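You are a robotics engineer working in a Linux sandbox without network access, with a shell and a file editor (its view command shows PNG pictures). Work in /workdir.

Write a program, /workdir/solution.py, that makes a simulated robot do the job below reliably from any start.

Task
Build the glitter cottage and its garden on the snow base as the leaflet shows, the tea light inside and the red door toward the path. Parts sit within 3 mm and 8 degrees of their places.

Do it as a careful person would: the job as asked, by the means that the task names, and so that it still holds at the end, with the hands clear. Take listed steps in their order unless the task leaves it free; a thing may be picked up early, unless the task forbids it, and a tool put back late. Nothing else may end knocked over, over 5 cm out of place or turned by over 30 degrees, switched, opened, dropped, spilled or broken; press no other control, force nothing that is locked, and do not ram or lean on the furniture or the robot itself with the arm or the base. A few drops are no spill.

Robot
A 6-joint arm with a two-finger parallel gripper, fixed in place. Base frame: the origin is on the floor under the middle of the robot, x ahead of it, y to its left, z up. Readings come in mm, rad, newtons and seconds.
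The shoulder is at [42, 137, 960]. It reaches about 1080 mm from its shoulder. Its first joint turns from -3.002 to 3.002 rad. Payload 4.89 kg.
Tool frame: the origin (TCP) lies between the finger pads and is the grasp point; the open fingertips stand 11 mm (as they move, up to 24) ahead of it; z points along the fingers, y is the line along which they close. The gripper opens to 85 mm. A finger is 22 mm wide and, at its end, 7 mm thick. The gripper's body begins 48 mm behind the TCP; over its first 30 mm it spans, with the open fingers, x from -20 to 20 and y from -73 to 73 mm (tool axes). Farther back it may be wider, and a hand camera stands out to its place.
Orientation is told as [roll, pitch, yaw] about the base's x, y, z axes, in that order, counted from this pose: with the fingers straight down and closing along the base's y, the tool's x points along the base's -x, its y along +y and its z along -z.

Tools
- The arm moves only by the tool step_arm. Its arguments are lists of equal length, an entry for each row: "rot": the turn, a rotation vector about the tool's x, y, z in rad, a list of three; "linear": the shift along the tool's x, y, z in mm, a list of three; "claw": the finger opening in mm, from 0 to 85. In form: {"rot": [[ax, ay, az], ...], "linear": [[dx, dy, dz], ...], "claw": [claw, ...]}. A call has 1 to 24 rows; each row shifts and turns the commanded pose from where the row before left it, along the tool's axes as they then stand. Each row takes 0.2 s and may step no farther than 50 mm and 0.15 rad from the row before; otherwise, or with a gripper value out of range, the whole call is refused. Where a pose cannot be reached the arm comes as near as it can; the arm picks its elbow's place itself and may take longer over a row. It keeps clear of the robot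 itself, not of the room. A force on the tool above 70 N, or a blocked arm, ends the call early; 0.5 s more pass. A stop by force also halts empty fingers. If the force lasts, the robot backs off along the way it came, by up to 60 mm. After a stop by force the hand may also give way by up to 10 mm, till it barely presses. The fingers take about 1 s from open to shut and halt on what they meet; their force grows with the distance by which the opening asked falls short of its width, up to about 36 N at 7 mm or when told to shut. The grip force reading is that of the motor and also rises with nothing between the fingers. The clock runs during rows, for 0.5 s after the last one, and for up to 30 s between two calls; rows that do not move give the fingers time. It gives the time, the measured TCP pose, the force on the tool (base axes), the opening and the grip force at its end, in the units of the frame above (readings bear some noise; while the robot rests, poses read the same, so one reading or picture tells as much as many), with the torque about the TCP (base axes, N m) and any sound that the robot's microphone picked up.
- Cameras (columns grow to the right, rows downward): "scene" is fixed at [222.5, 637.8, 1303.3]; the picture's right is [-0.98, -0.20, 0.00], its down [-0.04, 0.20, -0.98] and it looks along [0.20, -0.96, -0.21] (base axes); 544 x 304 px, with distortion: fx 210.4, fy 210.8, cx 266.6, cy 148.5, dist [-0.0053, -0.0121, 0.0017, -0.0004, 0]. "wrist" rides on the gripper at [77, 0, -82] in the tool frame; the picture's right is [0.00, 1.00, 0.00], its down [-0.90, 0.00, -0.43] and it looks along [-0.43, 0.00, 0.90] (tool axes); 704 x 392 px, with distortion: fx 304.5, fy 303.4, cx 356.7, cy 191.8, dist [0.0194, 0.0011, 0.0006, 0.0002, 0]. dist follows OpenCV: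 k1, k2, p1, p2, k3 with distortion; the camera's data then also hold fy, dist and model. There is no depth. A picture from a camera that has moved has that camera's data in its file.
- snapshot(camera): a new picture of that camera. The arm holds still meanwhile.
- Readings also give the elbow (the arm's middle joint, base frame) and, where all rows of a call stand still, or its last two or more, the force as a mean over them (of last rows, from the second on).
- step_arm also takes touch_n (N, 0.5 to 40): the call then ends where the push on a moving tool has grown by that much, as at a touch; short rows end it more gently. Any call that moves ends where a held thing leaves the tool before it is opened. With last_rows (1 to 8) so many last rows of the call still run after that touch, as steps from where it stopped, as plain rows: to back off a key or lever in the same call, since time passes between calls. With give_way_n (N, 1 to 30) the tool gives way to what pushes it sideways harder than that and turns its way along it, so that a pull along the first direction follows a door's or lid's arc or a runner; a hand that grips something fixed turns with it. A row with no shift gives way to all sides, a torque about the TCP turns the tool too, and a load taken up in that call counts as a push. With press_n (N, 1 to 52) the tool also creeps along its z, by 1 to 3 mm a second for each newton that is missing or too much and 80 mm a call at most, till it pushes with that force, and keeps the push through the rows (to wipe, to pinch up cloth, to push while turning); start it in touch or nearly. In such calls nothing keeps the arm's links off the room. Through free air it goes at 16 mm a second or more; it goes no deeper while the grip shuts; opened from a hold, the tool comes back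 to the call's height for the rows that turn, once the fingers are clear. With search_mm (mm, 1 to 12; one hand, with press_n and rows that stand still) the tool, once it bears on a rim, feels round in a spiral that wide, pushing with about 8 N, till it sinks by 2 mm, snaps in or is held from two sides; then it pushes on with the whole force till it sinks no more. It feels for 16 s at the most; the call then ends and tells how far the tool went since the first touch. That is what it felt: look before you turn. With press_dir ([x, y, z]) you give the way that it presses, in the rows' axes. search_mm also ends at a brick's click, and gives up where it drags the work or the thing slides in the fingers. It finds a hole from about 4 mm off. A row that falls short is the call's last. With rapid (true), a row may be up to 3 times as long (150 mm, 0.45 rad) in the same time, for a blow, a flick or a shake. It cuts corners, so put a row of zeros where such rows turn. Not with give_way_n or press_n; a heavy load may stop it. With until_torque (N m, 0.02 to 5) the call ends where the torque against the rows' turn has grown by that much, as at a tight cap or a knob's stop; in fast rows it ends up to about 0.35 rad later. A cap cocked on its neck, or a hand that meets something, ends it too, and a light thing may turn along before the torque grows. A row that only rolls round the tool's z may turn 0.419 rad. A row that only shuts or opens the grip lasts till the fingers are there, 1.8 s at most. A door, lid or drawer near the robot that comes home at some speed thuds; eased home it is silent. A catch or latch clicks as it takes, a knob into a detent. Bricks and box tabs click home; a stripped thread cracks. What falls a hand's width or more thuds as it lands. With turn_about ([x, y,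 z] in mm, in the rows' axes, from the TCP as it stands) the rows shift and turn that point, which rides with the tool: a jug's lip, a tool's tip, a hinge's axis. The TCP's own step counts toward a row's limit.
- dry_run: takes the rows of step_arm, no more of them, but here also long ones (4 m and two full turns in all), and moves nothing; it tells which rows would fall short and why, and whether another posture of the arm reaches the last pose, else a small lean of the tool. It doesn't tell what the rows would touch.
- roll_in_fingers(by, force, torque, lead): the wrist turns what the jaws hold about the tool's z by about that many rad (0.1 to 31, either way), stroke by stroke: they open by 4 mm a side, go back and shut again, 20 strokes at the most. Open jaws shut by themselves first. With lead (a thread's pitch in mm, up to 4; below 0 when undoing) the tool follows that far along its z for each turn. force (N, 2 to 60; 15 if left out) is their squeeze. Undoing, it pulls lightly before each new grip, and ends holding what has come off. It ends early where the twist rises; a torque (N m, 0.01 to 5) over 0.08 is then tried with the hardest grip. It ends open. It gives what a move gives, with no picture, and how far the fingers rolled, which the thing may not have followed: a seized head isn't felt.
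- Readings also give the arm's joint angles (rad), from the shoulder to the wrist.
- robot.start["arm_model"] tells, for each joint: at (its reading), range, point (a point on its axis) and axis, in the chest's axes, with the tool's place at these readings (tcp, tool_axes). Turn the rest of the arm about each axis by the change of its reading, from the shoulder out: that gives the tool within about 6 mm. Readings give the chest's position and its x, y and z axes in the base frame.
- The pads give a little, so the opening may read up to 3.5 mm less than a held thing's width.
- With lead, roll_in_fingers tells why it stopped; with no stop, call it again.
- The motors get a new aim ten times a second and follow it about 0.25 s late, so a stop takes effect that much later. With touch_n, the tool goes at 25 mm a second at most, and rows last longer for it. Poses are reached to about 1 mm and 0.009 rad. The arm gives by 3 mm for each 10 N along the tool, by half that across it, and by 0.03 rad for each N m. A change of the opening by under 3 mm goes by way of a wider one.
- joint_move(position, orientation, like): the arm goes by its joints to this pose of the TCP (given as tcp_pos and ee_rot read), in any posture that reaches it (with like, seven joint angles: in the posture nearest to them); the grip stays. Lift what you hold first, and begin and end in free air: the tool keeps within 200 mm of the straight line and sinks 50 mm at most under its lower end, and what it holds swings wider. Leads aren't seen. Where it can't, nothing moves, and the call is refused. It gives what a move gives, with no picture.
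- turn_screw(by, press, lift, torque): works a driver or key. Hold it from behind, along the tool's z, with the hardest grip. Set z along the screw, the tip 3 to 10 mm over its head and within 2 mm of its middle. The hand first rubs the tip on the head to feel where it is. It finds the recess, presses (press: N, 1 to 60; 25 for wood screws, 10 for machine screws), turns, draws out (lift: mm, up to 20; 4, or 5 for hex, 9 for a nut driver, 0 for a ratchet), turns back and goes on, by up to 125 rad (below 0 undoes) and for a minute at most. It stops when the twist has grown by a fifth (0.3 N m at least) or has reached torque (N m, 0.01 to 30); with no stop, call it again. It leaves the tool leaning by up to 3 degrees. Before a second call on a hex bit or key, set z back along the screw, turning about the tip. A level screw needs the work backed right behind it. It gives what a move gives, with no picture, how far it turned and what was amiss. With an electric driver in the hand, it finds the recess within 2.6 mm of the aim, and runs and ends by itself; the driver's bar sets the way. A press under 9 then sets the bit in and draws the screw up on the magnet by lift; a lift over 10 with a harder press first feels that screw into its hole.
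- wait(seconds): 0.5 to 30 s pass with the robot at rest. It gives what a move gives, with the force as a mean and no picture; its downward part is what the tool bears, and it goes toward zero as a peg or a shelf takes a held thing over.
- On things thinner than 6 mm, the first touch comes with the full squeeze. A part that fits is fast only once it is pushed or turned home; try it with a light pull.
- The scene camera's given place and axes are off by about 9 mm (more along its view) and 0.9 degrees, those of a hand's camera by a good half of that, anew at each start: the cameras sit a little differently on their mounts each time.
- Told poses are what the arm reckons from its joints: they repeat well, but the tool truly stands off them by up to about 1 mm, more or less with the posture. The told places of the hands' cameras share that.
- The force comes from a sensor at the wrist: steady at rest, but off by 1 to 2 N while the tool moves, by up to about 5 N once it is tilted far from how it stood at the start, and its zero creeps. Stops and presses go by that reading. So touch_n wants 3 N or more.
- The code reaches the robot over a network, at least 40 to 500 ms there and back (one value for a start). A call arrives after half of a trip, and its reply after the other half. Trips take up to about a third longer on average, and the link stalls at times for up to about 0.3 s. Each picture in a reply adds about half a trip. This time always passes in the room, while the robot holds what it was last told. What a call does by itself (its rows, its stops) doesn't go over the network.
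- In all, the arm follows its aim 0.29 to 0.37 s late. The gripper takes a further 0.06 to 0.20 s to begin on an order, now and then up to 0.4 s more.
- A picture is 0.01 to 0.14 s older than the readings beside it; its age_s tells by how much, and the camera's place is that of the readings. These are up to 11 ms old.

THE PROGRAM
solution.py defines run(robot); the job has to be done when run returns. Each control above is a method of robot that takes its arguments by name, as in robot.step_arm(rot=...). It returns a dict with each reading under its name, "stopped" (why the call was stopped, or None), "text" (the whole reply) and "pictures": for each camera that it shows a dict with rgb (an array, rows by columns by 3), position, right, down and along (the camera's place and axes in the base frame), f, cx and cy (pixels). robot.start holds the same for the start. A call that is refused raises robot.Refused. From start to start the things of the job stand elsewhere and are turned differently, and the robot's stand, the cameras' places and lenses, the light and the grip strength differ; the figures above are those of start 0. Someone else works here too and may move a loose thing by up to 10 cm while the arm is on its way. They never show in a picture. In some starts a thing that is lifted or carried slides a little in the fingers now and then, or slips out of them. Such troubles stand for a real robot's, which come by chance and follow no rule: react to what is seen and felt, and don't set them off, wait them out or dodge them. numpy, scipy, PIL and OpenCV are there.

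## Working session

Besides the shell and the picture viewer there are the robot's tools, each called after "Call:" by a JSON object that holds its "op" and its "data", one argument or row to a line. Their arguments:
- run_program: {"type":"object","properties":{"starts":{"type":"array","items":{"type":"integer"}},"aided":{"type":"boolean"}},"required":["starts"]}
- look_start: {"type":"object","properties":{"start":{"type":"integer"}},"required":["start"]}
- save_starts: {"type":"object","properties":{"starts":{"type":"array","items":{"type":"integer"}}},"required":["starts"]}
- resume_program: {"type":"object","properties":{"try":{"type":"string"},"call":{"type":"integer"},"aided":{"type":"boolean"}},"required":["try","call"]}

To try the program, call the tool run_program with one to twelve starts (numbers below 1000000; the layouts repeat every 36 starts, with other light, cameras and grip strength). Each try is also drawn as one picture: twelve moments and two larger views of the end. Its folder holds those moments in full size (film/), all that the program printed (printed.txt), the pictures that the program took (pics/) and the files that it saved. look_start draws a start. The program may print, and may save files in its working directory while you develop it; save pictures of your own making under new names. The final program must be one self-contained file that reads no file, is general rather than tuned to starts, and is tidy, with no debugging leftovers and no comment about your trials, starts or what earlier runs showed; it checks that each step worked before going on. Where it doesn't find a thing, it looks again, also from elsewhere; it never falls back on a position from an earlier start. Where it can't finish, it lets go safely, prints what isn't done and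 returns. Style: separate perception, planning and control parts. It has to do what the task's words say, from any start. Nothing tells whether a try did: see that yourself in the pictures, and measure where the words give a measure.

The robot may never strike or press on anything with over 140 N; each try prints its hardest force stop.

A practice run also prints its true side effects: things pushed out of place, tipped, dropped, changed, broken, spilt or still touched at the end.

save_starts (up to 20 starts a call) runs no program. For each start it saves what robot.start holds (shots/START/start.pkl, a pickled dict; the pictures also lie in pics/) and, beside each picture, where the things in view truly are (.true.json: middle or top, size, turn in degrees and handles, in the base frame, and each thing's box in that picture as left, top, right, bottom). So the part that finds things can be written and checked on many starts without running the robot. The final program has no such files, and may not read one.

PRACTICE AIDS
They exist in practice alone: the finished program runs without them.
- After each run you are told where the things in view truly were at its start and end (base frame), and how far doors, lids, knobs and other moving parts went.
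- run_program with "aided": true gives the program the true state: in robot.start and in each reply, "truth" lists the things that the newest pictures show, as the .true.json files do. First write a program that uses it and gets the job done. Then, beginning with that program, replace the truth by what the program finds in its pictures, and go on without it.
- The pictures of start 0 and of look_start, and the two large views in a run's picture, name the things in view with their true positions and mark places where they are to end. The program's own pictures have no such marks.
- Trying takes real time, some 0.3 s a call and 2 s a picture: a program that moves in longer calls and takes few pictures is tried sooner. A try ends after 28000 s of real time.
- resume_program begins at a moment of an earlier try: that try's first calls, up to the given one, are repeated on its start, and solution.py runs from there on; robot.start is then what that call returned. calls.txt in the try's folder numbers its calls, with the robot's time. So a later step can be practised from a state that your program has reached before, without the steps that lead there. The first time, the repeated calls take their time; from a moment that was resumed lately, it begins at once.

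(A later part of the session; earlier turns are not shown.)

```bash
cd /workdir; cat src/00_head.py src/10_kit.py
```

```text
"""Builds the glitter cottage and its garden on the snow base.

The file runs from the bottom up: geometry and the kit's measures, perception,
planning, control, and last the job itself. Lengths are in mm, angles in rad.
"""
import contextlib
import itertools
from dataclasses import dataclass, field, replace
from functools import cached_property, lru_cache

import cv2
import numpy as np
from scipy import ndimage
from scipy.spatial import ConvexHull
from scipy.spatial.transform import Rotation


# =============================================================================
# Geometry
# =============================================================================

UP = np.array([0.0, 0.0, 1.0])
FINGERS_DOWN = np.diag([-1.0, 1.0, -1.0])


class Trouble(Exception):
    """A step did not work out."""


class Surprise(Trouble):
    """Things are not where they were last seen."""


class Impasse(Trouble):
    """There is no plan for things as they were last seen."""


def frame(position=(0, 0, 0), rotation=None):
    """A pose as a 4 x 4 matrix."""
    pose = np.eye(4)
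    pose[:3, 3] = position
    if rotation is not None:
        pose[:3, :3] = rotation
    return pose


def turn(vector):
    return Rotation.from_rotvec(vector).as_matrix()


def turn_vector(rotation):
    return Rotation.from_matrix(rotation).as_rotvec()


def upright(x, y, z, yaw=0.0):
    return frame((x, y, z), turn(UP * yaw))


def nudge(six):
    """The pose made of a shift and a rotation vector."""
    return frame(six[:3], turn(six[3:]))


def as_six(pose):
    return np.r_[pose[:3, 3], turn_vector(pose[:3, :3])]


def inverse(pose):
    return np.linalg.inv(pose)


def apply(pose, points):
    return np.asarray(points, float) @ pose[:3, :3].T + pose[:3, 3]


def shifted(pose, shift):
    return frame(pose[:3, 3] + shift, pose[:3, :3])


def raised(pose, height):
    return shifted(pose, UP * height)


def spun(pose, yaw):
    """A pose turned about its own z."""
    return pose @ upright(0, 0, 0, yaw)


def turns(count, span=2 * np.pi):
    return np.arange(count) * span / count


def yaw_of(pose):
    return np.arctan2(pose[1, 0], pose[0, 0])


def lean_of(pose):
    return np.arccos(np.clip(pose[2, 2], -1, 1))


def heading(angle):
    return np.array([np.cos(angle), np.sin(angle), 0.0])


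def wrap(angle, period=2 * np.pi):
    return (angle + period / 2) % period - period / 2


def batches(count, size):
    """The indices up to count in runs of about this size, to bound the memory that one step takes."""
    return np.array_split(np.arange(count), count // size + 1)


def norm(vectors):
    return np.linalg.norm(vectors, axis=-1)


def unit(vectors):
    return vectors / np.maximum(norm(vectors), 1e-9)[..., None]


def swing(a, b):
    """The smallest rotation that takes the direction a to b."""
    axis = np.cross(a, b)
    return turn(unit(axis) * np.arctan2(norm(axis), np.dot(a, b)))


def gap_between(a, b):
    """Distance and angle between two poses."""
    return norm(a[:3, 3] - b[:3, 3]), norm(turn_vector(a[:3, :3].T @ b[:3, :3]))


def blend(a, b, share):
    rotation = a[:3, :3] @ turn(share * turn_vector(a[:3, :3].T @ b[:3, :3]))
    return frame(a[:3, 3] + share * (b[:3, 3] - a[:3, 3]), rotation)


def line_of_poses(a, b, step=40.0, turn_step=0.12):
    """Poses from just after a up to b, on a straight line."""
    distance, angle = gap_between(a, b)
    count = max(1, int(np.ceil(max(distance / step, angle / turn_step))))
    return [blend(a, b, (i + 1) / count) for i in range(count)]


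def hand_rotation(yaw, pitch=0.0):
    """Fingers down, the camera looking toward yaw; pitch swings the fingers that way too."""
    return turn(UP * yaw) @ turn([0, -pitch, 0]) @ FINGERS_DOWN


def way_up(hands):
    """The steepest way along which the pads slide off what is between them."""
    closing = hands[..., :3, 1]
    return unit(UP - closing * closing[..., 2:])


def told_pose(reply):
    return frame(reply["tcp_pos"], Rotation.from_euler("xyz", reply["ee_rot"]).as_matrix() @ FINGERS_DOWN)



# =============================================================================
# Shapes of the kit and of the hand
# =============================================================================

class Piece:
    """A convex piece of one colour. Only the outlines of crisp pieces are measured."""

    def __init__(self, points, colour, crisp=True):
        hull = ConvexHull(points)
        _, first, face = np.unique(hull.equations.round(4), axis=0, return_index=True, return_inverse=True)
        self.planes, self.corners = hull.equations[first], hull.points[hull.vertices]
        self.triangles, self.normals = hull.points[hull.simplices], hull.equations[:, :3]
        self.colour, self.crisp = colour, crisp
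        self.edges = [(*hull.points[np.delete(simplex, k)], face[i], face[j])
                      for i, simplex in enumerate(hull.simplices)
                      for k, j in enumerate(hull.neighbors[i]) if i < j and face[i] != face[j]]


def block(xs, ys, zs, colour, crisp=True):
    return Piece(list(itertools.product(xs, ys, zs)), colour, crisp)


def panel(outline, ys, colour, crisp=True):
    """An outline of (x, z) points, thickened along y."""
    return Piece([(x, y, z) for x, z in outline for y in ys], colour, crisp)


def slab(outline, zs, colour, crisp=True):
    """An outline of (x, y) points, thickened along z."""
    return Piece([(x, y, z) for x, y in outline for z in zs], colour, crisp)


def oval(x, y, a, b=None, count=28):
    angles = (np.arange(count) + 0.5) * 2 * np.pi / count
    swell = 2 / (1 + np.cos(np.pi / count))
    return np.c_[x + swell * a * np.cos(angles), y + swell * (b or a) * np.sin(angles)]


def turned(profile, colour, crisp=True, count=28):
    """A round piece from its (radius, z) profile."""
    return Piece([(x, y, z) for radius, z in profile for x, y in oval(0, 0, radius, count=count)], colour, crisp)


def ball(radius, height, colour, crisp=True):
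    angles = np.linspace(-1.35, 1.35, 8)
    return turned(zip(radius * np.cos(angles), height + radius * np.sin(angles)), colour, crisp, count=16)


class Solid:
    """A rigid thing made of convex pieces, with samples along its edges and on its skin."""

    SKIN_POINTS = 2000

    def __init__(self, pieces, spacing=2.0):
        self.pieces = pieces
        self.colours = np.array([piece.colour for piece in pieces])
        self.planes = np.vstack([piece.planes for piece in pieces])
        self.first = np.cumsum([0] + [len(piece.planes) for piece in pieces])[:-1]
        self.corners = np.vstack([piece.corners for piece in pieces])
        self.low, self.high = self.corners.min(0), self.corners.max(0)
        self.centre = (self.low + self.high) / 2
        self.radius = norm(self.corners - self.centre).max()
        self.spacing = spacing

    @cached_property
    def rims(self):
        """Samples of the edges: point, direction, two faces, piece, length, and whether both faces lie bare."""
        rows = []
        for index, piece in enumerate(self.pieces):
            for a, b, *faces in piece.edges if piece.crisp else ():
                length = norm(b - a)
                count = max(1, round(length / self.spacing))
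                rows += [(a + (b - a) * (i + 0.5) / count, (b - a) / length, self.first[index] + np.array(faces),
                          index, length / count) for i in range(count) if length > 0.3]
        columns = [np.array(column) for column in zip(*rows)]
        normals = self.planes[columns[2], :3]
        inward = unit(normals[:, ::-1] - normals * (normals[:, 0] * normals[:, 1]).sum(1)[:, None, None])
        bare = self.distance(columns[0][:, None] + 0.1 * normals - 0.2 * inward) > 0.01
        return [column[bare.any(1)] for column in columns + [bare.all(1)]]

    @cached_property
    def areas(self):
        triangles = np.vstack([piece.triangles for piece in self.pieces])
        return triangles, norm(np.cross(triangles[:, 1] - triangles[:, 0], triangles[:, 2] - triangles[:, 0])) / 2

    @property
    def skin_area(self):
        """The area that each point of the skin stands for."""
        return self.areas[1].sum() / self.SKIN_POINTS

    @cached_property
    def skin(self):
        """Points spread evenly over the outer surface, with their normals and colours."""
        triangles, areas = self.areas
        normals = np.vstack([piece.normals for piece in self.pieces])
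        colours = np.repeat(self.colours, [len(piece.normals) for piece in self.pieces])
        steps = np.arange(self.SKIN_POINTS) + 0.5
        which = np.searchsorted(np.cumsum(areas), steps * self.skin_area)
        a, b = np.sqrt(steps * 0.754878 % 1), steps * 0.569840 % 1
        points = np.einsum("nk,nkj->nj", np.c_[1 - a, a * (1 - b), a * b], triangles[which])
        outside = self.distance(points + 0.05 * normals[which]) > 0.04
        return points[outside], normals[which][outside], colours[which][outside]

    @cached_property
    def probes(self):
        """Points a few mm apart on the edges, to test for collisions."""
        points = np.vstack([np.linspace(a, b, int(norm(b - a) / 4) + 2) for piece in self.pieces
                            for a, b, *_ in piece.edges])
        return points[np.unique(np.round(points / np.clip(self.radius / 14, 3, 10)), axis=0, return_index=True)[1]]

    @cached_property
    def outline(self):
        """The corners of a plate's outline, in its middle plane."""
        corners = np.unique(np.vstack([piece.corners * [1, 0, 1] for piece in self.pieces if piece.crisp]).round(2), axis=0)
        ring = np.array([heading(angle + 0.1)[[0, 2, 1]] for angle in turns(12)])
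        cover = (self.distance(corners[:, None] + 0.3 * ring) < 0).mean(1)
        return corners[(abs(cover - 0.5) > 0.05) & (cover < 1)]

    def distance(self, points):
        """How far points lie outside the solid, at least."""
        heights = points @ self.planes[:, :3].T + self.planes[:, 3]
        return np.maximum.reduceat(heights, self.first, axis=-1).min(-1)

    def cast(self, origin, rays):
        """How far each unit ray goes to meet the solid (inf for a miss), and which piece it meets."""
        depth, piece = np.full(len(rays), np.inf), np.zeros(len(rays), int)
        passing = np.flatnonzero(norm(np.cross(rays, self.centre - origin)) < self.radius)
        for near in filter(len, (passing[batch] for batch in batches(len(passing), 1000))):
            slope = rays[near] @ self.planes[:, :3].T + 1e-12
            reach = -(self.planes[:, :3] @ origin + self.planes[:, 3]) / slope
            enter = np.maximum.reduceat(np.where(slope < 0, reach, -np.inf), self.first, axis=1)
            leave = np.minimum.reduceat(np.where(slope > 0, reach, np.inf), self.first, axis=1)
            enter[(enter > leave) | (enter < 0)] = np.inf
            depth[near], piece[near] = enter.min(1), enter.argmin(1)
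        return depth, piece


WIDE_OPEN = 85.0
PAD_WIDTH = 22.0
CAMERA_SLANT = 0.443
BASE_HEIGHT = 14.0
HOUSE_HEIGHT = 132.0
HOLE_DEPTH = 7.0
SLOT_DEPTH = 10.0
RACK_FLOOR = 5.0
RACK_GROOVE_DEPTH = 11.0
GROOVES = (-110, -66, -22, 22, 66, 110)
FACES = (-1.5, 1.5)
HOLES = ((0, 28, 18.4), (-85, 50, 9.9), (85, 50, 9.9), (-75, -22, 9.9), (80, -20, 12.9), (-30, -40, 7.9))
SLOTS = ((0, 58, 45.5), (0, -2, 45.5), (-58, -68, 35.5), (58, -68, 35.5))
STONES = ((3, -15), (-3, -29), (3, -43), (-3, -57), (3, -71))


def base_shape():
    """The snow base; its frame lies in its top, with the path toward -y."""
    outline = np.vstack([oval(x, y, 10, count=16) for x in (-100, 100) for y in (-70, 70)])
    film = (0, 0.02)
    return Solid([slab(outline, (-0.02, 0), "white"), slab(outline, (-BASE_HEIGHT, -0.02), "shade", False)]
                 + [slab(oval(*hole), film, "socket") for hole in HOLES]
                 + [block((x - half, x + half), (y - 1.68, y + 1.68), film, "socket") for x, y, half in SLOTS]
                 + [slab(oval(x, y, 8.1, 5.8, count=12), film, "stone") for x, y in STONES], spacing=3.0)


def rack_shape():
    rails = [block((-50, 50), (y + side * 2.1, y + side * 8.9), (RACK_FLOOR, RACK_FLOOR + RACK_GROOVE_DEPTH), "wood")
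             for y in GROOVES for side in (-1, 1)]
    return Solid([block((-50, 50), (-125, 125), (0, RACK_FLOOR), "wood")] + rails, spacing=4.0)


def leaflet_shape():
    """The leaning leaflet with its prop; its frame lies in the middle of its foot, and it leans toward +x."""
    sheet = Piece([(x + depth, y, z) for x, z in ((0, 3), (149, 263.5)) for y in (-210, 210) for depth in (0, 1.5)], "paper")
    prop = Piece([(x, y, z) for x, z in ((6, 0), (193, 0), (153, 258)) for y in (-209, 209)], "shade", False)
    return Solid([sheet, prop], spacing=6.0)


def window(half, height):
    return block((-half, half), (-1.55, 1.55), (height - half, height + half), "pane", False)


def gable_shape(feature):
    def eave(x):
        return x, 100 - abs(x) * 0.748

    horns = [panel([(side * 36.9, 36), (side * 45, 36), eave(side * 45), eave(side * 38.3), (side * 36.9, 68.5)],
                   FACES, "blue") for side in (-1, 1)]
    middle = panel([(-33.1, 36), (33.1, 36), (33.1, 71), eave(32), eave(0), eave(-32), (-33.1, 71)], FACES, "blue")
    return Solid([block((-45, 45), FACES, (0, 36), "blue"), middle, window(7.5, 73), feature] + horns)


def wall_shape():
    legs = [block(xs, FACES, (0, 26.5), "pink") for xs in ((-40, -31.9), (-28.1, 28.1), (31.9, 40))]
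    return Solid([block((-40, 40), FACES, (26.5, 58), "pink"), window(11, 32)] + legs)


def fence_shape():
    pickets = [panel([(x - 4.5, 19), (x + 4.5, 19), (x + 4.5, 31), (x, 36), (x - 4.5, 31)], FACES, "ivory")
               for x in np.linspace(-30.5, 30.5, 6)]
    return Solid([block((-35, 35), FACES, (0, 19), "ivory")] + pickets, spacing=1.5)


def roof_shape():
    slopes = [panel([(side * 55, 0), (side * 55, 3.6), (0, 44.8), (0, 41)], (-46, 46), "white") for side in (-1, 1)]
    gloom = panel([(-52, 0), (52, 0), (0, 39)], (-43, 43), "shade", False)
    return Solid(slopes + [gloom, block((-9, 9), (-9, 9), (38, 67.3), "red"),
                           block((-9.1, 9.1), (-9.1, 9.1), (67.3, 68.9), "white")], spacing=3.0)


def foot(radius, height, colour):
    return turned([(radius - 0.6, 0), (radius, 1), (radius, height)], colour, count=36)


def light_shape():
    return Solid([foot(17.9, 16.6, "ivory"), turned([(2.9, 16.6), (4.7, 23), (0.5, 34.5)], "amber", count=12)])


def tree_shape(colour):
    crown = turned([(11.1, 12), (12.9, 15), (12.8, 25), (9.6, 38), (5.8, 52), (1.7, 66)], colour, count=12)
    return Solid([foot(9.5, 12, "wood"), crown])


def lantern_shape():
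    return Solid([foot(7.5, 12.3, "black"), turned([(2.1, 12.3), (2.1, 46)], "black", count=12),
                  turned([(5.5, 46), (6.1, 58)], "amber", count=16),
                  turned([(7, 58), (0.5, 64.3)], "black", count=16)])


def snowman_shape():
    """The nose points along -y."""
    nose = Piece([(x, -9, 37 + z) for x, z in oval(0, 0, 1.8, count=6)] + [(0, -15.5, 37)], "carrot", False)
    return Solid([foot(12.5, 10.5, "snow"), ball(13.7, 19.7, "snow"), ball(10, 37.5, "snow"),
                  turned([(10, 28.5), (10, 31.5)], "red", False, 16), nose,
                  turned([(10, 43.7), (10, 45.2)], "black", count=16),
                  turned([(6, 45.2), (6, 54)], "black", count=16)])


def fingertip_lead(opening):
    """How far the fingertips stand ahead of the TCP."""
    return 24.3 - 57 * (1 - np.sqrt(1 - (opening / 114 - 0.1) ** 2))


@lru_cache(maxsize=None)
def fingers_shape(opening):
    """Both fingers with their links, in the tool frame."""
    inner, tip = opening / 2, fingertip_lead(opening)
    knuckle_y, knuckle_z = 55 + opening * 0.09, -63 - opening * 0.28
    outlines = [(PAD_WIDTH / 2, [(inner, tip), (inner + 7.5, tip), (inner + 9, tip - 38), (inner, tip - 38)]),
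                (14, [(inner + 2, tip - 36), (inner + 13, tip - 28), (inner + 31, tip - 47), (inner + 28, tip - 57),
                      (inner + 2, tip - 49)]),
                (14, [(inner + 20, tip - 52), (inner + 31, tip - 47), (knuckle_y + 7, knuckle_z),
                      (knuckle_y, knuckle_z - 7), (knuckle_y - 6, knuckle_z)]),
                (20, [(inner + 2, tip - 42), (inner + 13, tip - 40), (20, -80), (7, -77)])]
    return Solid([Piece([(x, side * y, z) for y, z in outline for x in (-half, half)], "hand", False)
                  for half, outline in outlines for side in (-1, 1)])


@lru_cache(maxsize=None)
def hand_shape(opening, shut=None):
    """The gripper with its camera, in the tool frame; with shut, also the pads once they have closed to that."""
    pads = fingers_shape(shut).pieces[:2] if shut else []
    return Solid(fingers_shape(opening).pieces + pads + [
        turned([(38, -150), (38, -82)], "hand", count=12), block((-30, 30), (-38, 38), (-82, -62), "hand"),
        block((60, 102), (-22, 22), (-120, -72), "hand"), block((30, 90), (-15, 15), (-148, -105), "hand"),
        block((-64, -30), (-24, 24), (-118, -68), "hand")])


# =============================================================================
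# The parts, their grips and their seats
# =============================================================================

# How far a gripped part may sit off its place between the pads: along and around the tool's axes.
BY_FACES = (0.6, 0.6, 0.4, 0.003, 0.01, 0.004)
BY_ROUND = (0.6, 0.7, 0.35, 0.012, 0.008, 0.008)
BY_CORNERS = (0.8, 0.7, 0.6, 0.03, 0.04, 0.06)


@dataclass(frozen=True, eq=False)
class Grip:
    """The hand's pose in a thing's frame, the point between the pads, and the thing's width there."""
    pose: np.ndarray
    middle: np.ndarray
    width: float
    cost: float = 0.0
    slack: float = 13.0
    precise: bool = False
    edgewise: bool = False
    play: tuple = BY_FACES

    @property
    def ajar(self):
        """The opening at which the fingers pass over the thing."""
        return min(WIDE_OPEN, round(self.width + self.slack))

    def spun(self, yaw):
        return replace(self, pose=upright(0, 0, 0, yaw) @ self.pose, middle=turn(UP * yaw) @ self.middle)


def pinch(middle, width, rotation, bite, slide=0.0, **traits):
    """A grip whose pads reach past its middle by bite, and lie off it by slide along their breadth."""
    middle = np.array(middle, float)
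    position = middle - rotation[:, 2] * (fingertip_lead(width) - bite) + rotation[:, 0] * slide
    return Grip(frame(position, rotation), middle, width, **traits)


def pitched_grips(width, holds, precise_up_to, farthest, step=10, cost=0.0, play=BY_ROUND):
    """Grips that close along y, for each hold (x, z, bite, slide) and pitch; the first hold is the best."""
    return [pinch((x, 0, z), width, hand_rotation(0, pitch), bite, slide * np.sign(pitch),
                  cost=cost + 1.5 * abs(pitch) + 2 * np.clip(-pitch, 0, 0.35) + 0.5 * (index > 0), play=play,
                  precise=index == 0 and precise_up_to is not None and abs(pitch) < np.radians(precise_up_to + 1))
            for index, (x, z, bite, slide) in enumerate(holds)
            for pitch in np.radians(np.arange(-farthest, farthest + 1, step))]


def face_grips(middle, corner):
    """Grips on a plate's faces: at the middle of its top, at its upper corners, and from below at its lower ones."""
    x, z = corner
    below = pitched_grips(3, [(x, 9, 7, 0), (-x, 9, 7, 0)], None, 180, step=15, play=BY_FACES)
    return (pitched_grips(3, [middle, (x, z, 8, 0), (-x, z, 8, 0)], 40, 90, play=BY_FACES)
            + [grip for grip in below if grip.pose[0, 2] * grip.middle[0] < 1 and grip.pose[2, 2] > -0.6])


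def edge_grips(first, second, inward, leans=(0, 20, 35, 45, 55), cost=1.0, depth=2.4, flush=False):
    """Grips on a plate that lies flat, between two points (x, z) of its rim; the fingers lean to point inward.

    The pads reach below its upper face by depth. They are centred on the points, or if flush, end at them.
    """
    first, second, inward = (np.array([x, 0, z], float) for x, z in (first, second, inward))
    middle, across, grips = (first + second) / 2, unit(second - first), []
    for face, lean, closing in itertools.product((-1, 1), np.radians(leans), (across, -across)):
        down = np.array([0, face, 0])
        along = down * np.cos(lean) + inward * np.sin(lean)
        rotation = np.array([np.cross(closing, along), closing, along]).T
        inner = min((depth - flush * FACES[1]) / max(np.tan(lean), 1e-6), PAD_WIDTH * np.cos(lean))
        lowest = middle + (depth - FACES[1]) * down - inward * (inner if flush else (inner - depth * np.tan(lean)) / 2)
        slide = PAD_WIDTH / 2 * np.sign(rotation[:, 0] @ inward)
        grip = pinch(lowest, norm(second - first), rotation, 0, slide, cost=cost + lean, edgewise=True, play=BY_CORNERS)
        grips.append(replace(grip, middle=middle - 6 * flush * inward))
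    return grips


@dataclass(frozen=True, eq=False)
class Kind:
    name: str
    solid: Solid
    grips: list
    sides: int = 36     # in how many turns about the part's z each grip can be taken
    alike: int = 36     # in how many turns the part looks the same
    bristly: bool = False   # its outline is too rough to measure small slides by

    @property
    def flat(self):
        return self.sides == 2

    @property
    def round(self):
        return self.sides > 4

    def admits(self, grip):
        """Whether the open hand clears the part, and the pads close on nothing but their hold."""
        hand, probes = hand_shape(grip.ajar), apply(inverse(grip.pose), self.solid.probes)
        return (min(hand.distance(probes).min(), self.solid.distance(apply(grip.pose, hand.corners)).min()) > 1.5
                and (grip.edgewise or fingers_shape(grip.width).distance(probes).min() > -0.8))

    @cached_property
    def rows(self):
        """For each grip, the cheapest first, its turns about z; those that the part does not admit cost inf."""
        rows = [[grip.spun(yaw) for yaw in turns(self.sides)] for grip in sorted(self.grips, key=lambda grip: grip.cost)]
        return [[grip if self.admits(grip) else replace(grip, cost=np.inf) for grip in row] for row in rows]


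DOOR = block((-11, 11), (-3.5, -1.4), (10, 50), "red", False)
# A gable is too wide for the hand but between its foot and the tip of a horn, and there the pads must not slant at the tip.
HORN = (33, 0), (33, 71.3), (-1, 0)
GABLE_GRIPS = (face_grips((0, 84, 14, 0), (30, 60)) + edge_grips(*HORN, depth=10, flush=True)
               + edge_grips(*HORN, (0, 20), 2, 6, True) + edge_grips(*HORN, (0,), 3, flush=True))
TREE_GRIPS = pitched_grips(25, [(0, 20, 6.5, 0), (0, 20, 4, 5)], 30, 130)

TEA_LIGHT = Kind("tea light", light_shape(), pitched_grips(36, [(0, 13.8, 2.6, 0), (0, 10.5, 3.5, -5)], 15, 130, step=5))
DOOR_GABLE = Kind("door gable", gable_shape(DOOR), GABLE_GRIPS, sides=2, alike=1)
WINDOW_GABLE = Kind("window gable", gable_shape(window(10, 42)), GABLE_GRIPS, sides=2, alike=2)
SIDE_WALL = Kind("side wall", wall_shape(), sides=2, alike=2, grips=(
    face_grips((0, 48, 10, 0), (28, 46))
    + edge_grips((-40, 44), (40, 44), (0, -1)) + edge_grips((20, 0), (20, 58), (-1, 0), cost=1.5)
    + edge_grips((-40, 16), (40, 16), (0, 1), (0, 20, 35), 2.5) + edge_grips((-14, 0), (-14, 58), (-1, 0), (20, 35), 2.5)
    + edge_grips((-40, 20), (40, 20), (0, -1), (20, 35), 2.5) + edge_grips((-40, 44), (40, 44), (0, 1), (20, 35), 2.5)))
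FENCE = Kind("fence", fence_shape(), sides=2, alike=2, grips=(
    face_grips((0, 26, 10, 0), (24, 24))
    + edge_grips((-35, 26), (35, 26), (0, -1)) + edge_grips((18.3, 0), (18.3, 36), (-1, 0), cost=2)
    + edge_grips((-35, 12), (35, 12), (0, 1), (0, 20, 35), 2.5) + edge_grips((-18.3, 0), (-18.3, 36), (-1, 0), (20, 35), 2.5)
    + edge_grips((-35, 12), (35, 12), (0, -1), (20, 35), 2.5) + edge_grips((-35, 26), (35, 26), (0, 1), (20, 35), 2.5)))
ROOF = Kind("roof", roof_shape(), sides=4, alike=2, grips=(
    pitched_grips(18, [(0, 58, 9, 0), (0, 60, 6, 0)], 60, 110, play=BY_FACES)
    + [grip.spun(np.pi / 4) for grip in pitched_grips(25.5, [(0, 59, 7, 0)], 50, 60, cost=2, play=BY_CORNERS)]))
GREEN_TREE = Kind("green tree", tree_shape("fir"), TREE_GRIPS, bristly=True)
CREAM_TREE = Kind("cream tree", tree_shape("straw"), TREE_GRIPS, bristly=True)
LANTERN = Kind("lantern", lantern_shape(), (
    pitched_grips(13, [(0, 55, 8, 0), (0, 54, 3.5, 7)], 30, 130) + pitched_grips(15, [(0, 7, 3, 4)], None, 150, cost=1)))
SNOWMAN = Kind("snowman", snowman_shape(), pitched_grips(27, [(0, 19.7, 6.5, 0), (0, 19.7, 4, 5)], 30, 130), alike=1)

RACK_GRIPS = [pinch((0, GROOVES[0], 12), 17.8, hand_rotation(yaw), 4.5) for yaw in turns(2)]
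# One finger goes into an empty socket, the other over the edge.
BASE_GRIPS = [pinch(middle, width, hand_rotation(yaw + flip), 5, slack=7) for flip in turns(2)
              for middle, width, yaw in (((98.4, -20, 0), 23.3, np.pi / 2), ((0, 61.4, 0), 37.2, 0))]


@dataclass(frozen=True, eq=False)
class Seat:
    """Where a part ends, in the base's frame, and how far it travels down in its guides to get there."""
    kind: Kind
    pose: np.ndarray
    depth: float


def socket(kind, place):
    depth = SLOT_DEPTH if kind.flat else HOLE_DEPTH
    return Seat(kind, upright(*place[:2], -depth), depth)


LEAFLET_ORDER = (
    socket(TEA_LIGHT, HOLES[0]), socket(WINDOW_GABLE, SLOTS[0]), socket(DOOR_GABLE, SLOTS[1]),
    Seat(SIDE_WALL, upright(-35, 28, 0, np.pi / 2), 39), Seat(SIDE_WALL, upright(35, 28, 0, np.pi / 2), 39),
    Seat(ROOF, upright(0, 28, 49), 14),
    socket(GREEN_TREE, HOLES[1]), socket(GREEN_TREE, HOLES[2]), socket(CREAM_TREE, HOLES[3]),
    socket(LANTERN, HOLES[5]), socket(SNOWMAN, HOLES[4]), socket(FENCE, SLOTS[2]), socket(FENCE, SLOTS[3]))
```

```bash
cd /workdir; cat src/20_view.py src/25_fit.py src/30_table.py
```

```text
# =============================================================================
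# Perception: pictures
# =============================================================================

# Each colour: log(green / red), log(green / blue), the spread of these, and the range of
# log brightness against the table's.
COLOURS = {
    "table": (0.45, 0.16, 0.07, -1.7, 0.8),
    "white": (0.0, 0.0, 0.06, 0.8, 3.2),
    "snow": (0.0, 0.03, 0.08, -0.8, 2.0),
    "shade": (0.1, 0.08, 0.1, -4.0, 0.6),
    "stone": (0.02, -0.04, 0.06, -0.6, 1.3),
    "socket": (-0.15, 0.3, 0.15, -2.5, 1.0),
    "ivory": (-0.11, 0.22, 0.07, -0.9, 2.5),
    "paper": (-0.07, 0.17, 0.09, 0.5, 2.6),
    "straw": (-0.17, 0.42, 0.07, -0.7, 1.3),
    "wood": (-0.44, 0.76, 0.1, -2.0, 1.0),
    "amber": (-0.6, 1.55, 0.2, -1.3, 1.5),
    "carrot": (-0.85, 0.6, 0.2, -1.6, 0.8),
    "pane": (-0.47, 0.95, 0.35, -1.3, 2.1),
    "fir": (0.85, 0.55, 0.1, -2.6, -0.5),
    "blue": (0.62, -0.26, 0.09, -2.0, 1.8),
    "pink": (-0.81, -0.14, 0.11, -2.0, 1.6),
    "red": (-1.45, 0.0, 0.22, -4.0, -0.2),
    "black": (0.05, 0.03, 0.13, -6.0, -1.0),
}
USUAL_GREY = (-0.15, 0.17)


def likeness(tones, colour):
    """How well tones (as View.tones gives them) go with a colour, from 0 to 1."""
    u, v, spread, darkest, brightest = np.moveaxis(np.float32(COLOURS[colour] if isinstance(colour, str) else colour), -1, 0)
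    brightness = tones[..., 2]
    spread = spread + 0.08 * np.hypot(u, v) + 0.05 * np.maximum(-1 - brightness, 0)
    off = ((tones[..., 0] - u) ** 2 + (tones[..., 1] - v) ** 2) / spread ** 2
    off += (np.maximum(np.maximum(darkest - brightness, brightness - brightest), 0) / 0.2) ** 2
    return 1 / (1 + (off / 4) ** 2)


def told_camera(picture):
    return frame(picture["position"], np.array([picture["right"], picture["down"], picture["along"]]).T)


class View:
    """A picture and where it was taken from. All wrist views share one mount, which calibration refines."""

    def __init__(self, picture, hand=None, mount=None, opening=None, before=None):
        self.hand = told_camera(picture) if hand is None else hand
        self.mount = np.eye(4) if mount is None else mount
        self.opening, self.load = opening, []
        self.light = (picture["rgb"].astype(np.float32) / 255) ** 2.2
        self.size = np.array(self.light.shape[1::-1])
        self.focal = np.array([picture["f"], picture.get("fy", picture["f"])])
        self.middle = np.array([picture["cx"], picture["cy"]])
        self.distortion = np.array(picture.get("dist", np.zeros(5)), float)
        soft = cv2.GaussianBlur(self.light, (0, 0), 1.2)
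        red, green, blue = np.moveaxis(np.log(soft + 0.002), -1, 0)
        hue = np.stack([green - red, green - blue], -1)
        self.grey = before.grey if before else USUAL_GREY if opening is None else np.median(hue[self.fingers(0)], axis=0)
        hue -= self.grey
        self.green = (hue[..., 0] > 0.34) & (hue.sum(-1) > 0.31) & (abs(hue[..., 1]) < 0.3)
        self.gain = before.gain if before else np.full(3, 10, np.float32)
        if self.green.mean() > 0.03:
            table = np.exp([-COLOURS["table"][0], 0, -COLOURS["table"][1]])
            self.gain = np.float32(table / np.median(soft[self.green], axis=0))
        self.tones = self.tone(cv2.GaussianBlur(self.light, (0, 0), 0.7))

    def tone(self, light):
        """Hue (two values) and brightness, on a log scale that the table's colour fixes."""
        red, green, blue = np.moveaxis(np.log(np.maximum(light, 0) * self.gain + 0.015), -1, 0)
        return np.stack([green - red, green - blue, green], -1)

    @property
    def pose(self):
        return self.hand @ self.mount

    @property
    def eye(self):
        return self.pose[:3, 3]

    def lens(self, local):
        """Pixels of points given in the camera's frame."""
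        k1, k2, p1, p2, k3 = self.distortion
        x, y = np.moveaxis(np.clip(local[..., :2] / np.maximum(local[..., 2:], 1e-3), -1.6, 1.6), -1, 0)
        r2 = x * x + y * y
        swell = 1 + r2 * (k1 + r2 * (k2 + r2 * k3))
        return self.middle + self.focal * np.stack([x * swell + 2 * p1 * x * y + p2 * (r2 + 2 * x * x),
                                                    y * swell + 2 * p2 * x * y + p1 * (r2 + 2 * y * y)], -1)

    def project(self, points):
        return self.lens(apply(inverse(self.pose), points))

    def rays(self, pixels):
        """Unit directions through pixels, in the base frame."""
        local = np.c_[(pixels - self.middle) / self.focal, np.ones(len(pixels))]
        for _ in range(3):
            local[:, :2] += (pixels - self.lens(local)) / self.focal
        return unit(local) @ self.pose[:3, :3].T

    def within(self, pixels, margin=1):
        return ((pixels >= margin) & (pixels <= self.size - 1 - margin)).all(-1)

    @staticmethod
    def read(image, pixels, smooth=cv2.INTER_LINEAR):
        """Values of an image at a two-dimensional array of pixels."""
        return cv2.remap(image, pixels.astype(np.float32), None, smooth, borderMode=cv2.BORDER_REPLICATE)

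    def fingers(self, margin=3):
        """Mask of what the fingers hide, and the load: corners of convex pieces, in the tool frame."""
        mask = np.zeros(self.light.shape[:2], np.uint8)
        if self.opening is not None:
            for outline in [piece.corners for piece in fingers_shape(round(self.opening)).pieces] + self.load:
                corners = apply(inverse(self.mount), outline)
                pixels = self.middle + self.focal * corners[:, :2] / np.maximum(corners[:, 2:], 8)
                cv2.fillConvexPoly(mask, cv2.convexHull(pixels.round().astype(np.int32)), 1)
        return cv2.dilate(mask, np.ones((2 * margin + 1,) * 2)) > 0


# =============================================================================
# Perception: fitting shapes to pictures
# =============================================================================

@dataclass(eq=False)
class Thing:
    """A solid and where it was last seen."""
    name: str
    solid: Solid
    pose: np.ndarray = None

    @property
    def centre(self):
        return apply(self.pose, self.solid.centre)

    @property
    def corners(self):
        return apply(self.pose, self.solid.corners)

    def at(self, pose):
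        return Thing(self.name, self.solid, pose)

    def gap(self, others, most=100.0):
        """How near it comes to any of the others."""
        pairs = [pair for other in others for pair in ((self, other), (other, self))
                 if norm(other.centre - self.centre) < other.solid.radius + self.solid.radius + most]
        return min([most] + [a.solid.distance(apply(inverse(a.pose) @ b.pose, b.solid.probes)).min() for a, b in pairs])


def cast(things, eye, rays):
    """For each ray: how far it goes, the number of the thing it meets (-1 for none), and the colour there."""
    depth, which, colour = np.full(len(rays), np.inf), np.full(len(rays), -1), np.full(len(rays), "table", "U8")
    for index, thing in enumerate(things):
        reach, piece = thing.solid.cast(apply(inverse(thing.pose), eye), rays @ thing.pose[:3, :3])
        nearer = reach < depth
        depth[nearer], which[nearer], colour[nearer] = reach[nearer], index, thing.solid.colours[piece[nearer]]
    return depth, which, colour


def in_sight(view, points):
    """Pixels of points, and whether each is in the picture and clear of the fingers."""
    pixels = view.project(points)
    clear = view.within(pixels, 4)
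    columns, rows = pixels[clear].round().astype(int).T
    clear[clear] = ~view.fingers()[rows, columns]
    return pixels, clear


@dataclass
class Edges:
    """Points on a thing's edges, and where a picture shows each across its edge."""
    view: View
    points: np.ndarray
    pixels: np.ndarray
    normals: np.ndarray
    weights: np.ndarray
    found: np.ndarray

    def misfit(self, pose, camera=None):
        local = apply(inverse(self.view.pose if camera is None else camera) @ pose, self.points)
        return ((self.view.lens(local) - self.pixels) * self.normals).sum(1)


def expected_edges(view, thing, others):
    """The visible outlines and creases of a thing: samples, pixel normals, weights, and colours on both sides."""
    points, along, faces, pieces, lengths, bare = thing.solid.rims
    planes = thing.solid.planes
    eye = apply(inverse(thing.pose), view.eye)
    facing = (planes[faces][..., :3] * unit(eye - points)[:, None]).sum(-1)
    normals = planes[faces][..., :3]
    crease = bare & (facing.min(1) > 0.15) & ((normals[:, 0] * normals[:, 1]).sum(1) < 0.85)
    world = apply(thing.pose, points)
    pixels, clear = in_sight(view, world)
    keep = clear & (crease | (facing[:, 0] * facing[:, 1] < 0))
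    points, along, pieces, lengths, normals, crease, world, pixels = (
        column[keep] for column in (points, along, pieces, lengths, normals, crease, world, pixels))

    tangent = view.project(apply(thing.pose, points + 0.1 * along)) - pixels
    across = unit(tangent)[:, ::-1] * [1, -1]
    rise = normals @ thing.pose[2, :3]
    lower = np.where(rise[:, 0] < rise[:, 1], 1, -1)[:, None] * (normals[:, 0] - normals[:, 1])
    middles = np.array([piece.corners.mean(0) for piece in thing.solid.pieces])[pieces]
    outward = np.where(crease[:, None], lower, unit(points - middles))
    across *= np.sign(((view.project(apply(thing.pose, points + 0.1 * outward)) - pixels) * across).sum(1))[:, None]

    rays = np.vstack([unit(world - view.eye), view.rays(pixels - 0.7 * across), view.rays(pixels + 1.2 * across)])
    depth, which, colour = (column.reshape(3, -1) for column in cast([thing] + others, view.eye, rays))
    distance = norm(world - view.eye)
    seam = (which[2] == 0) & (colour[2] == colour[1]) & (abs(depth[2] - distance) < 4)
    keep = ((depth[0] > distance - 0.25) & (which[1] == 0) & (colour[1] == thing.solid.colours[pieces])
            & (depth[2] > distance - 4) & (crease | ~seam))
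    weights = np.minimum(lengths * norm(tangent) * 10 / 4, 1) * np.where(crease, 0.5, 1)
    return (column[keep] for column in (points, pixels, across, weights, colour[1], colour[2], crease))


# By how much a shadow may darken both sides of an edge, and how much such an edge counts.
LIGHTINGS = ((0.0, 1.0), (1.0, 0.5))


def trace(view, thing, others, reach):
    """Looks for each expected edge within reach (mm) of its place."""
    points, pixels, across, weights, inside, outside, crease = expected_edges(view, thing, others)
    if not len(points):
        return Edges(view, points, pixels, across, weights, np.zeros(0, bool))
    reach = max(1.5, reach * view.focal[0] / norm(thing.centre - view.eye))
    offsets = np.arange(-np.ceil(reach) - 3, np.ceil(reach) + 3.1, 0.5)
    light = view.read(view.light, pixels[:, None] + offsets[:, None] * across[:, None], cv2.INTER_CUBIC)
    sideways = across[:, None, ::-1] * [1, -1]
    for side in (-0.8, 0.8):
        light += view.read(view.light, pixels[:, None] + offsets[:, None] * across[:, None] + side * sideways,
                           cv2.INTER_CUBIC)
    light /= 3
    smooth = ndimage.uniform_filter1d(light, 3, axis=1)
    before, after, offsets = smooth[:, :-8], smooth[:, 8:], offsets[4:-4]

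    # The step between the two sides, weighed by the noise in each channel, is steepest on the edge.
    step = unit((after - before) / (after + before + 0.01))
    slope = light[:, 2:] - light[:, :-2]
    left, steep, right = ((slope[:, 3 + k:slope.shape[1] - 3 + k] * step).sum(-1) for k in (-1, 0, 1))
    peak = (steep >= left) & (steep > right) & (steep > 0) & (abs(offsets) <= reach)
    before, after = view.tone(before), view.tone(after)
    contrast = norm((after - before) * [2, 2, 1])
    inner, outer = (np.array([COLOURS[name] for name in names])[:, None] for names in (inside, outside))
    fitting = np.max([share * (0.1 + likeness(before + shadow * UP, inner)) * (0.3 + likeness(after + shadow * UP, outer))
                      for shadow, share in LIGHTINGS], axis=0)
    fitting *= np.where(crease[:, None] & (after[..., 2] > before[..., 2]), 0.3, 1)
    merit = peak * (contrast > 0.15) * contrast / (contrast + 0.5) * fitting / (1 + 0.5 * (offsets / reach) ** 2)
    best = np.arange(len(points)), merit.argmax(1)
    fraction = 0.5 * (left - right)[best] / np.minimum((left - 2 * steep + right)[best], -1e-9)
    shift = offsets[best[1]] + 0.5 * np.clip(fraction, -0.5, 0.5)
    return Edges(view, points, pixels + shift[:, None] * across, across, weights, merit[best] > 0.06)


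def adjust(misfit, weights, spread, scale, start):
    """Parameters with these spreads about zero that make the misfits (pixels) small, outliers aside."""
    values = start.copy()
    for _ in range(6):
        errors = misfit(values)
        slopes = np.stack([(misfit(values + step) - errors) / 1e-4 for step in 1e-4 * np.eye(len(values))], 1)
        trust = weights / (1 + (errors / scale) ** 2) ** 2 / (0.6 * scale) ** 2
        stiffness = slopes.T @ (slopes * trust[:, None]) + np.diag(1 / spread ** 2)
        values -= np.linalg.solve(stiffness, slopes.T @ (trust * errors) + values / spread ** 2)
    return values


@dataclass
class Fit:
    pose: np.ndarray
    support: float
    amount: float


def fit(thing, views, others, spread, reach=6.0, pivot=None):
    """Moves a thing, by about spread along and around the pivot's axes, till its edges lie on the pictures'."""
    pivot = thing.pose if pivot is None else pivot
    others = [other for other in others if other is not thing]
    spread, values = np.array(spread, float), np.zeros(6)

    def moved(six):
        return pivot @ nudge(six) @ inverse(pivot) @ thing.pose

    for span in [span for span in (reach, reach * 0.7, reach * 0.45, reach * 0.25) if span > 1] + [1.0, 0.7]:
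        traces = [trace(view, thing.at(moved(values)), others, span) for view in views]
        weights = np.concatenate([edges.weights * edges.found for edges in traces])

        def misfit(six):
            return np.concatenate([edges.misfit(moved(six)) for edges in traces])

        values = adjust(misfit, weights, spread, 0.7 * span + 0.1, values)
    amount = sum(edges.weights.sum() for edges in traces)
    return Fit(moved(values), weights @ (abs(misfit(values)) < 1) / max(amount, 1), amount)


def slide_of_plate(view, plate, pivot):
    """How a plate that is seen edge-on has slid in its own plane, about a pivot (both in its frame).

    The bearings of its ends and corners are compared with the colours and steps along its rim.
    Gives the shift and turn, and how much better they go with the picture than no slide does.
    """
    solid, eye = plate.solid, apply(inverse(plate.pose), view.eye) * [1, 0, 1]
    ahead = unit(pivot - eye)
    aside = np.cross([0, 1, 0], ahead)
    bearings = np.arange(-1.3, 1.3, 0.5 / view.focal[0])
    rays = np.outer(np.cos(bearings), ahead) + np.outer(np.sin(bearings), aside)
    depth = solid.cast(eye, rays)[0]
    depth = np.interp(bearings, bearings[np.isfinite(depth)], depth[np.isfinite(depth)])
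    pixels = view.project(apply(plate.pose, eye + rays * depth[:, None]))
    tones = view.read(view.tones, pixels[None])[0]
    lit = np.clip((tones[:, 2] + 2.2) / 0.8, 0, 1) * view.within(pixels, 3)
    extent = np.cumsum((likeness(tones, solid.colours[0]) - 0.35) * lit) / 2
    step = norm(ndimage.gaussian_filter1d(tones * [2, 2, 1], 2, axis=0, order=1))
    grain = np.average(np.minimum(step, 0.02), weights=lit + 1e-6)
    step = 6 * lit * np.maximum(step / (step + 2 * grain) - 0.35, -0.1)

    slides = np.stack(np.meshgrid(np.arange(-6, 6.1, 0.5), 0, np.arange(-28, 2.1, 0.5), 0, np.linspace(-0.3, 0.3, 31), 0), -1)
    slides = slides.reshape(-1, 6)
    corners = (solid.outline - pivot) @ turn(slides[:, 3:]).transpose(0, 2, 1) + slides[:, None, :3] + pivot - eye
    corners = np.arctan2(corners @ aside, corners @ ahead)
    visible = solid.cast(eye, unit(solid.outline - eye))[0] > norm(solid.outline - eye) - 0.5
    score = (np.interp(corners.max(1), bearings, extent) - np.interp(corners.min(1), bearings, extent)
             + np.interp(corners[:, visible], bearings, step).sum(1) - abs(slides) @ [1, 0, 0.2, 0, 40, 0])
    return slides[score.argmax()], score.max() - score[norm(slides * [1, 0, 1, 0, 40, 0]) < 1.1].max()


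def calibrate(base, views, poses):
    """Refines the camera's mount, which the views share, till the poses in which they show the base agree."""
    mount, start = views[0].mount.copy(), base.pose
    spread, values = np.array([6, 6, 6, 0.012, 0.012, 0.012, 20, 20, 20, 0.002, 0.002, 0.1]), np.zeros(12)
    traces = [trace(view, base.at(pose), [], 1.0) for view, pose in zip(views, poses)]
    weights = np.concatenate([edges.weights * edges.found * (abs(edges.misfit(pose)) < 0.7)
                              for edges, pose in zip(traces, poses)])

    def misfit(twelve):
        return np.concatenate([edges.misfit(start @ nudge(twelve[6:]), edges.view.hand @ mount @ nudge(twelve[:6]))
                               for edges in traces])

    for scale in (40, 10, 2, 0.8):
        values = adjust(misfit, weights, spread, scale, values)
    views[0].mount[:] = mount @ nudge(values[:6])
    base.pose = start @ nudge(values[6:])
    return weights @ (abs(misfit(values)) < 1) / max(sum(edges.weights.sum() for edges in traces), 1)


# =============================================================================
# Perception: the table
# =============================================================================

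USUAL_TABLE_HEIGHT = 750.0


def green_ground(views, height):
    """Points (x, y) of the largest patch at this height that some picture shows in the table's hue."""
    step = 4.0
    grid = np.stack(np.meshgrid(np.arange(-300, 1500, step), np.arange(-1300, 1300, step), [height]), -1)[:, :, 0]
    patch = np.zeros(grid.shape[:2], bool)
    for view in views:
        pixels = view.project(grid)
        patch |= (view.read(view.green.astype(np.uint8), pixels, cv2.INTER_NEAREST) > 0) & view.within(pixels)
    patch = ndimage.binary_opening(patch, np.ones((7, 7)))
    groups, count = ndimage.label(ndimage.binary_dilation(patch, iterations=12))
    if not count:
        return np.zeros((0, 2))
    return grid[patch & (groups == 1 + np.bincount(groups[patch])[1:].argmax())][:, :2]


@dataclass
class Table:
    """The table top: x of its frame points away from the robot, y to the left."""
    pose: np.ndarray
    half: np.ndarray
    walled_side: float = -1.0
    wall_gaps: np.ndarray = field(default_factory=lambda: np.full(2, -4.0))

    @classmethod
    def around(cls, points, height):
        centre, sides, degrees = cv2.minAreaRect(points.astype(np.float32))
        away = np.arctan2(centre[1], centre[0])
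        yaw = away + wrap(np.radians(degrees) - away, np.pi / 2)
        swapped = abs(wrap(yaw - np.radians(degrees), np.pi)) > 1
        return cls(upright(*centre, height, yaw), np.array(sides[::-1] if swapped else sides) / 2 + 2)

    @property
    def height(self):
        return self.pose[2, 3]

    @property
    def yaw(self):
        return yaw_of(self.pose)

    @property
    def to_walls(self):
        return [self.pose[:3, 0], self.walled_side * self.pose[:3, 1]]

    def point(self, depth, side, rise=0.0):
        """A point by its shares (-1 to 1) of the table's half depth and half width."""
        return apply(self.pose, [depth * self.half[0], side * self.half[1], rise])

    def margin(self, points):
        """How far points lie inside the table's edges."""
        return (self.half - abs(apply(inverse(self.pose), points)[..., :2])).min(-1)

    def overhang(self, points):
        """How far points lie beyond the table's back and beyond its end at the wall."""
        return apply(inverse(self.pose), points)[..., :2] * [1, self.walled_side] - self.half

    def wall_room(self, points):
        return (self.wall_gaps - self.overhang(points)).min(-1)

    def learn_walls(self, rack, things):
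        """The rack stands at the open end, and the walls are no nearer than the things show."""
        self.walled_side = -np.sign(apply(inverse(self.pose), rack.centre)[1])
        farthest = self.overhang(np.vstack([thing.corners for thing in things])).max(0)
        self.wall_gaps = np.clip(farthest + 2, self.wall_gaps, 8)
```

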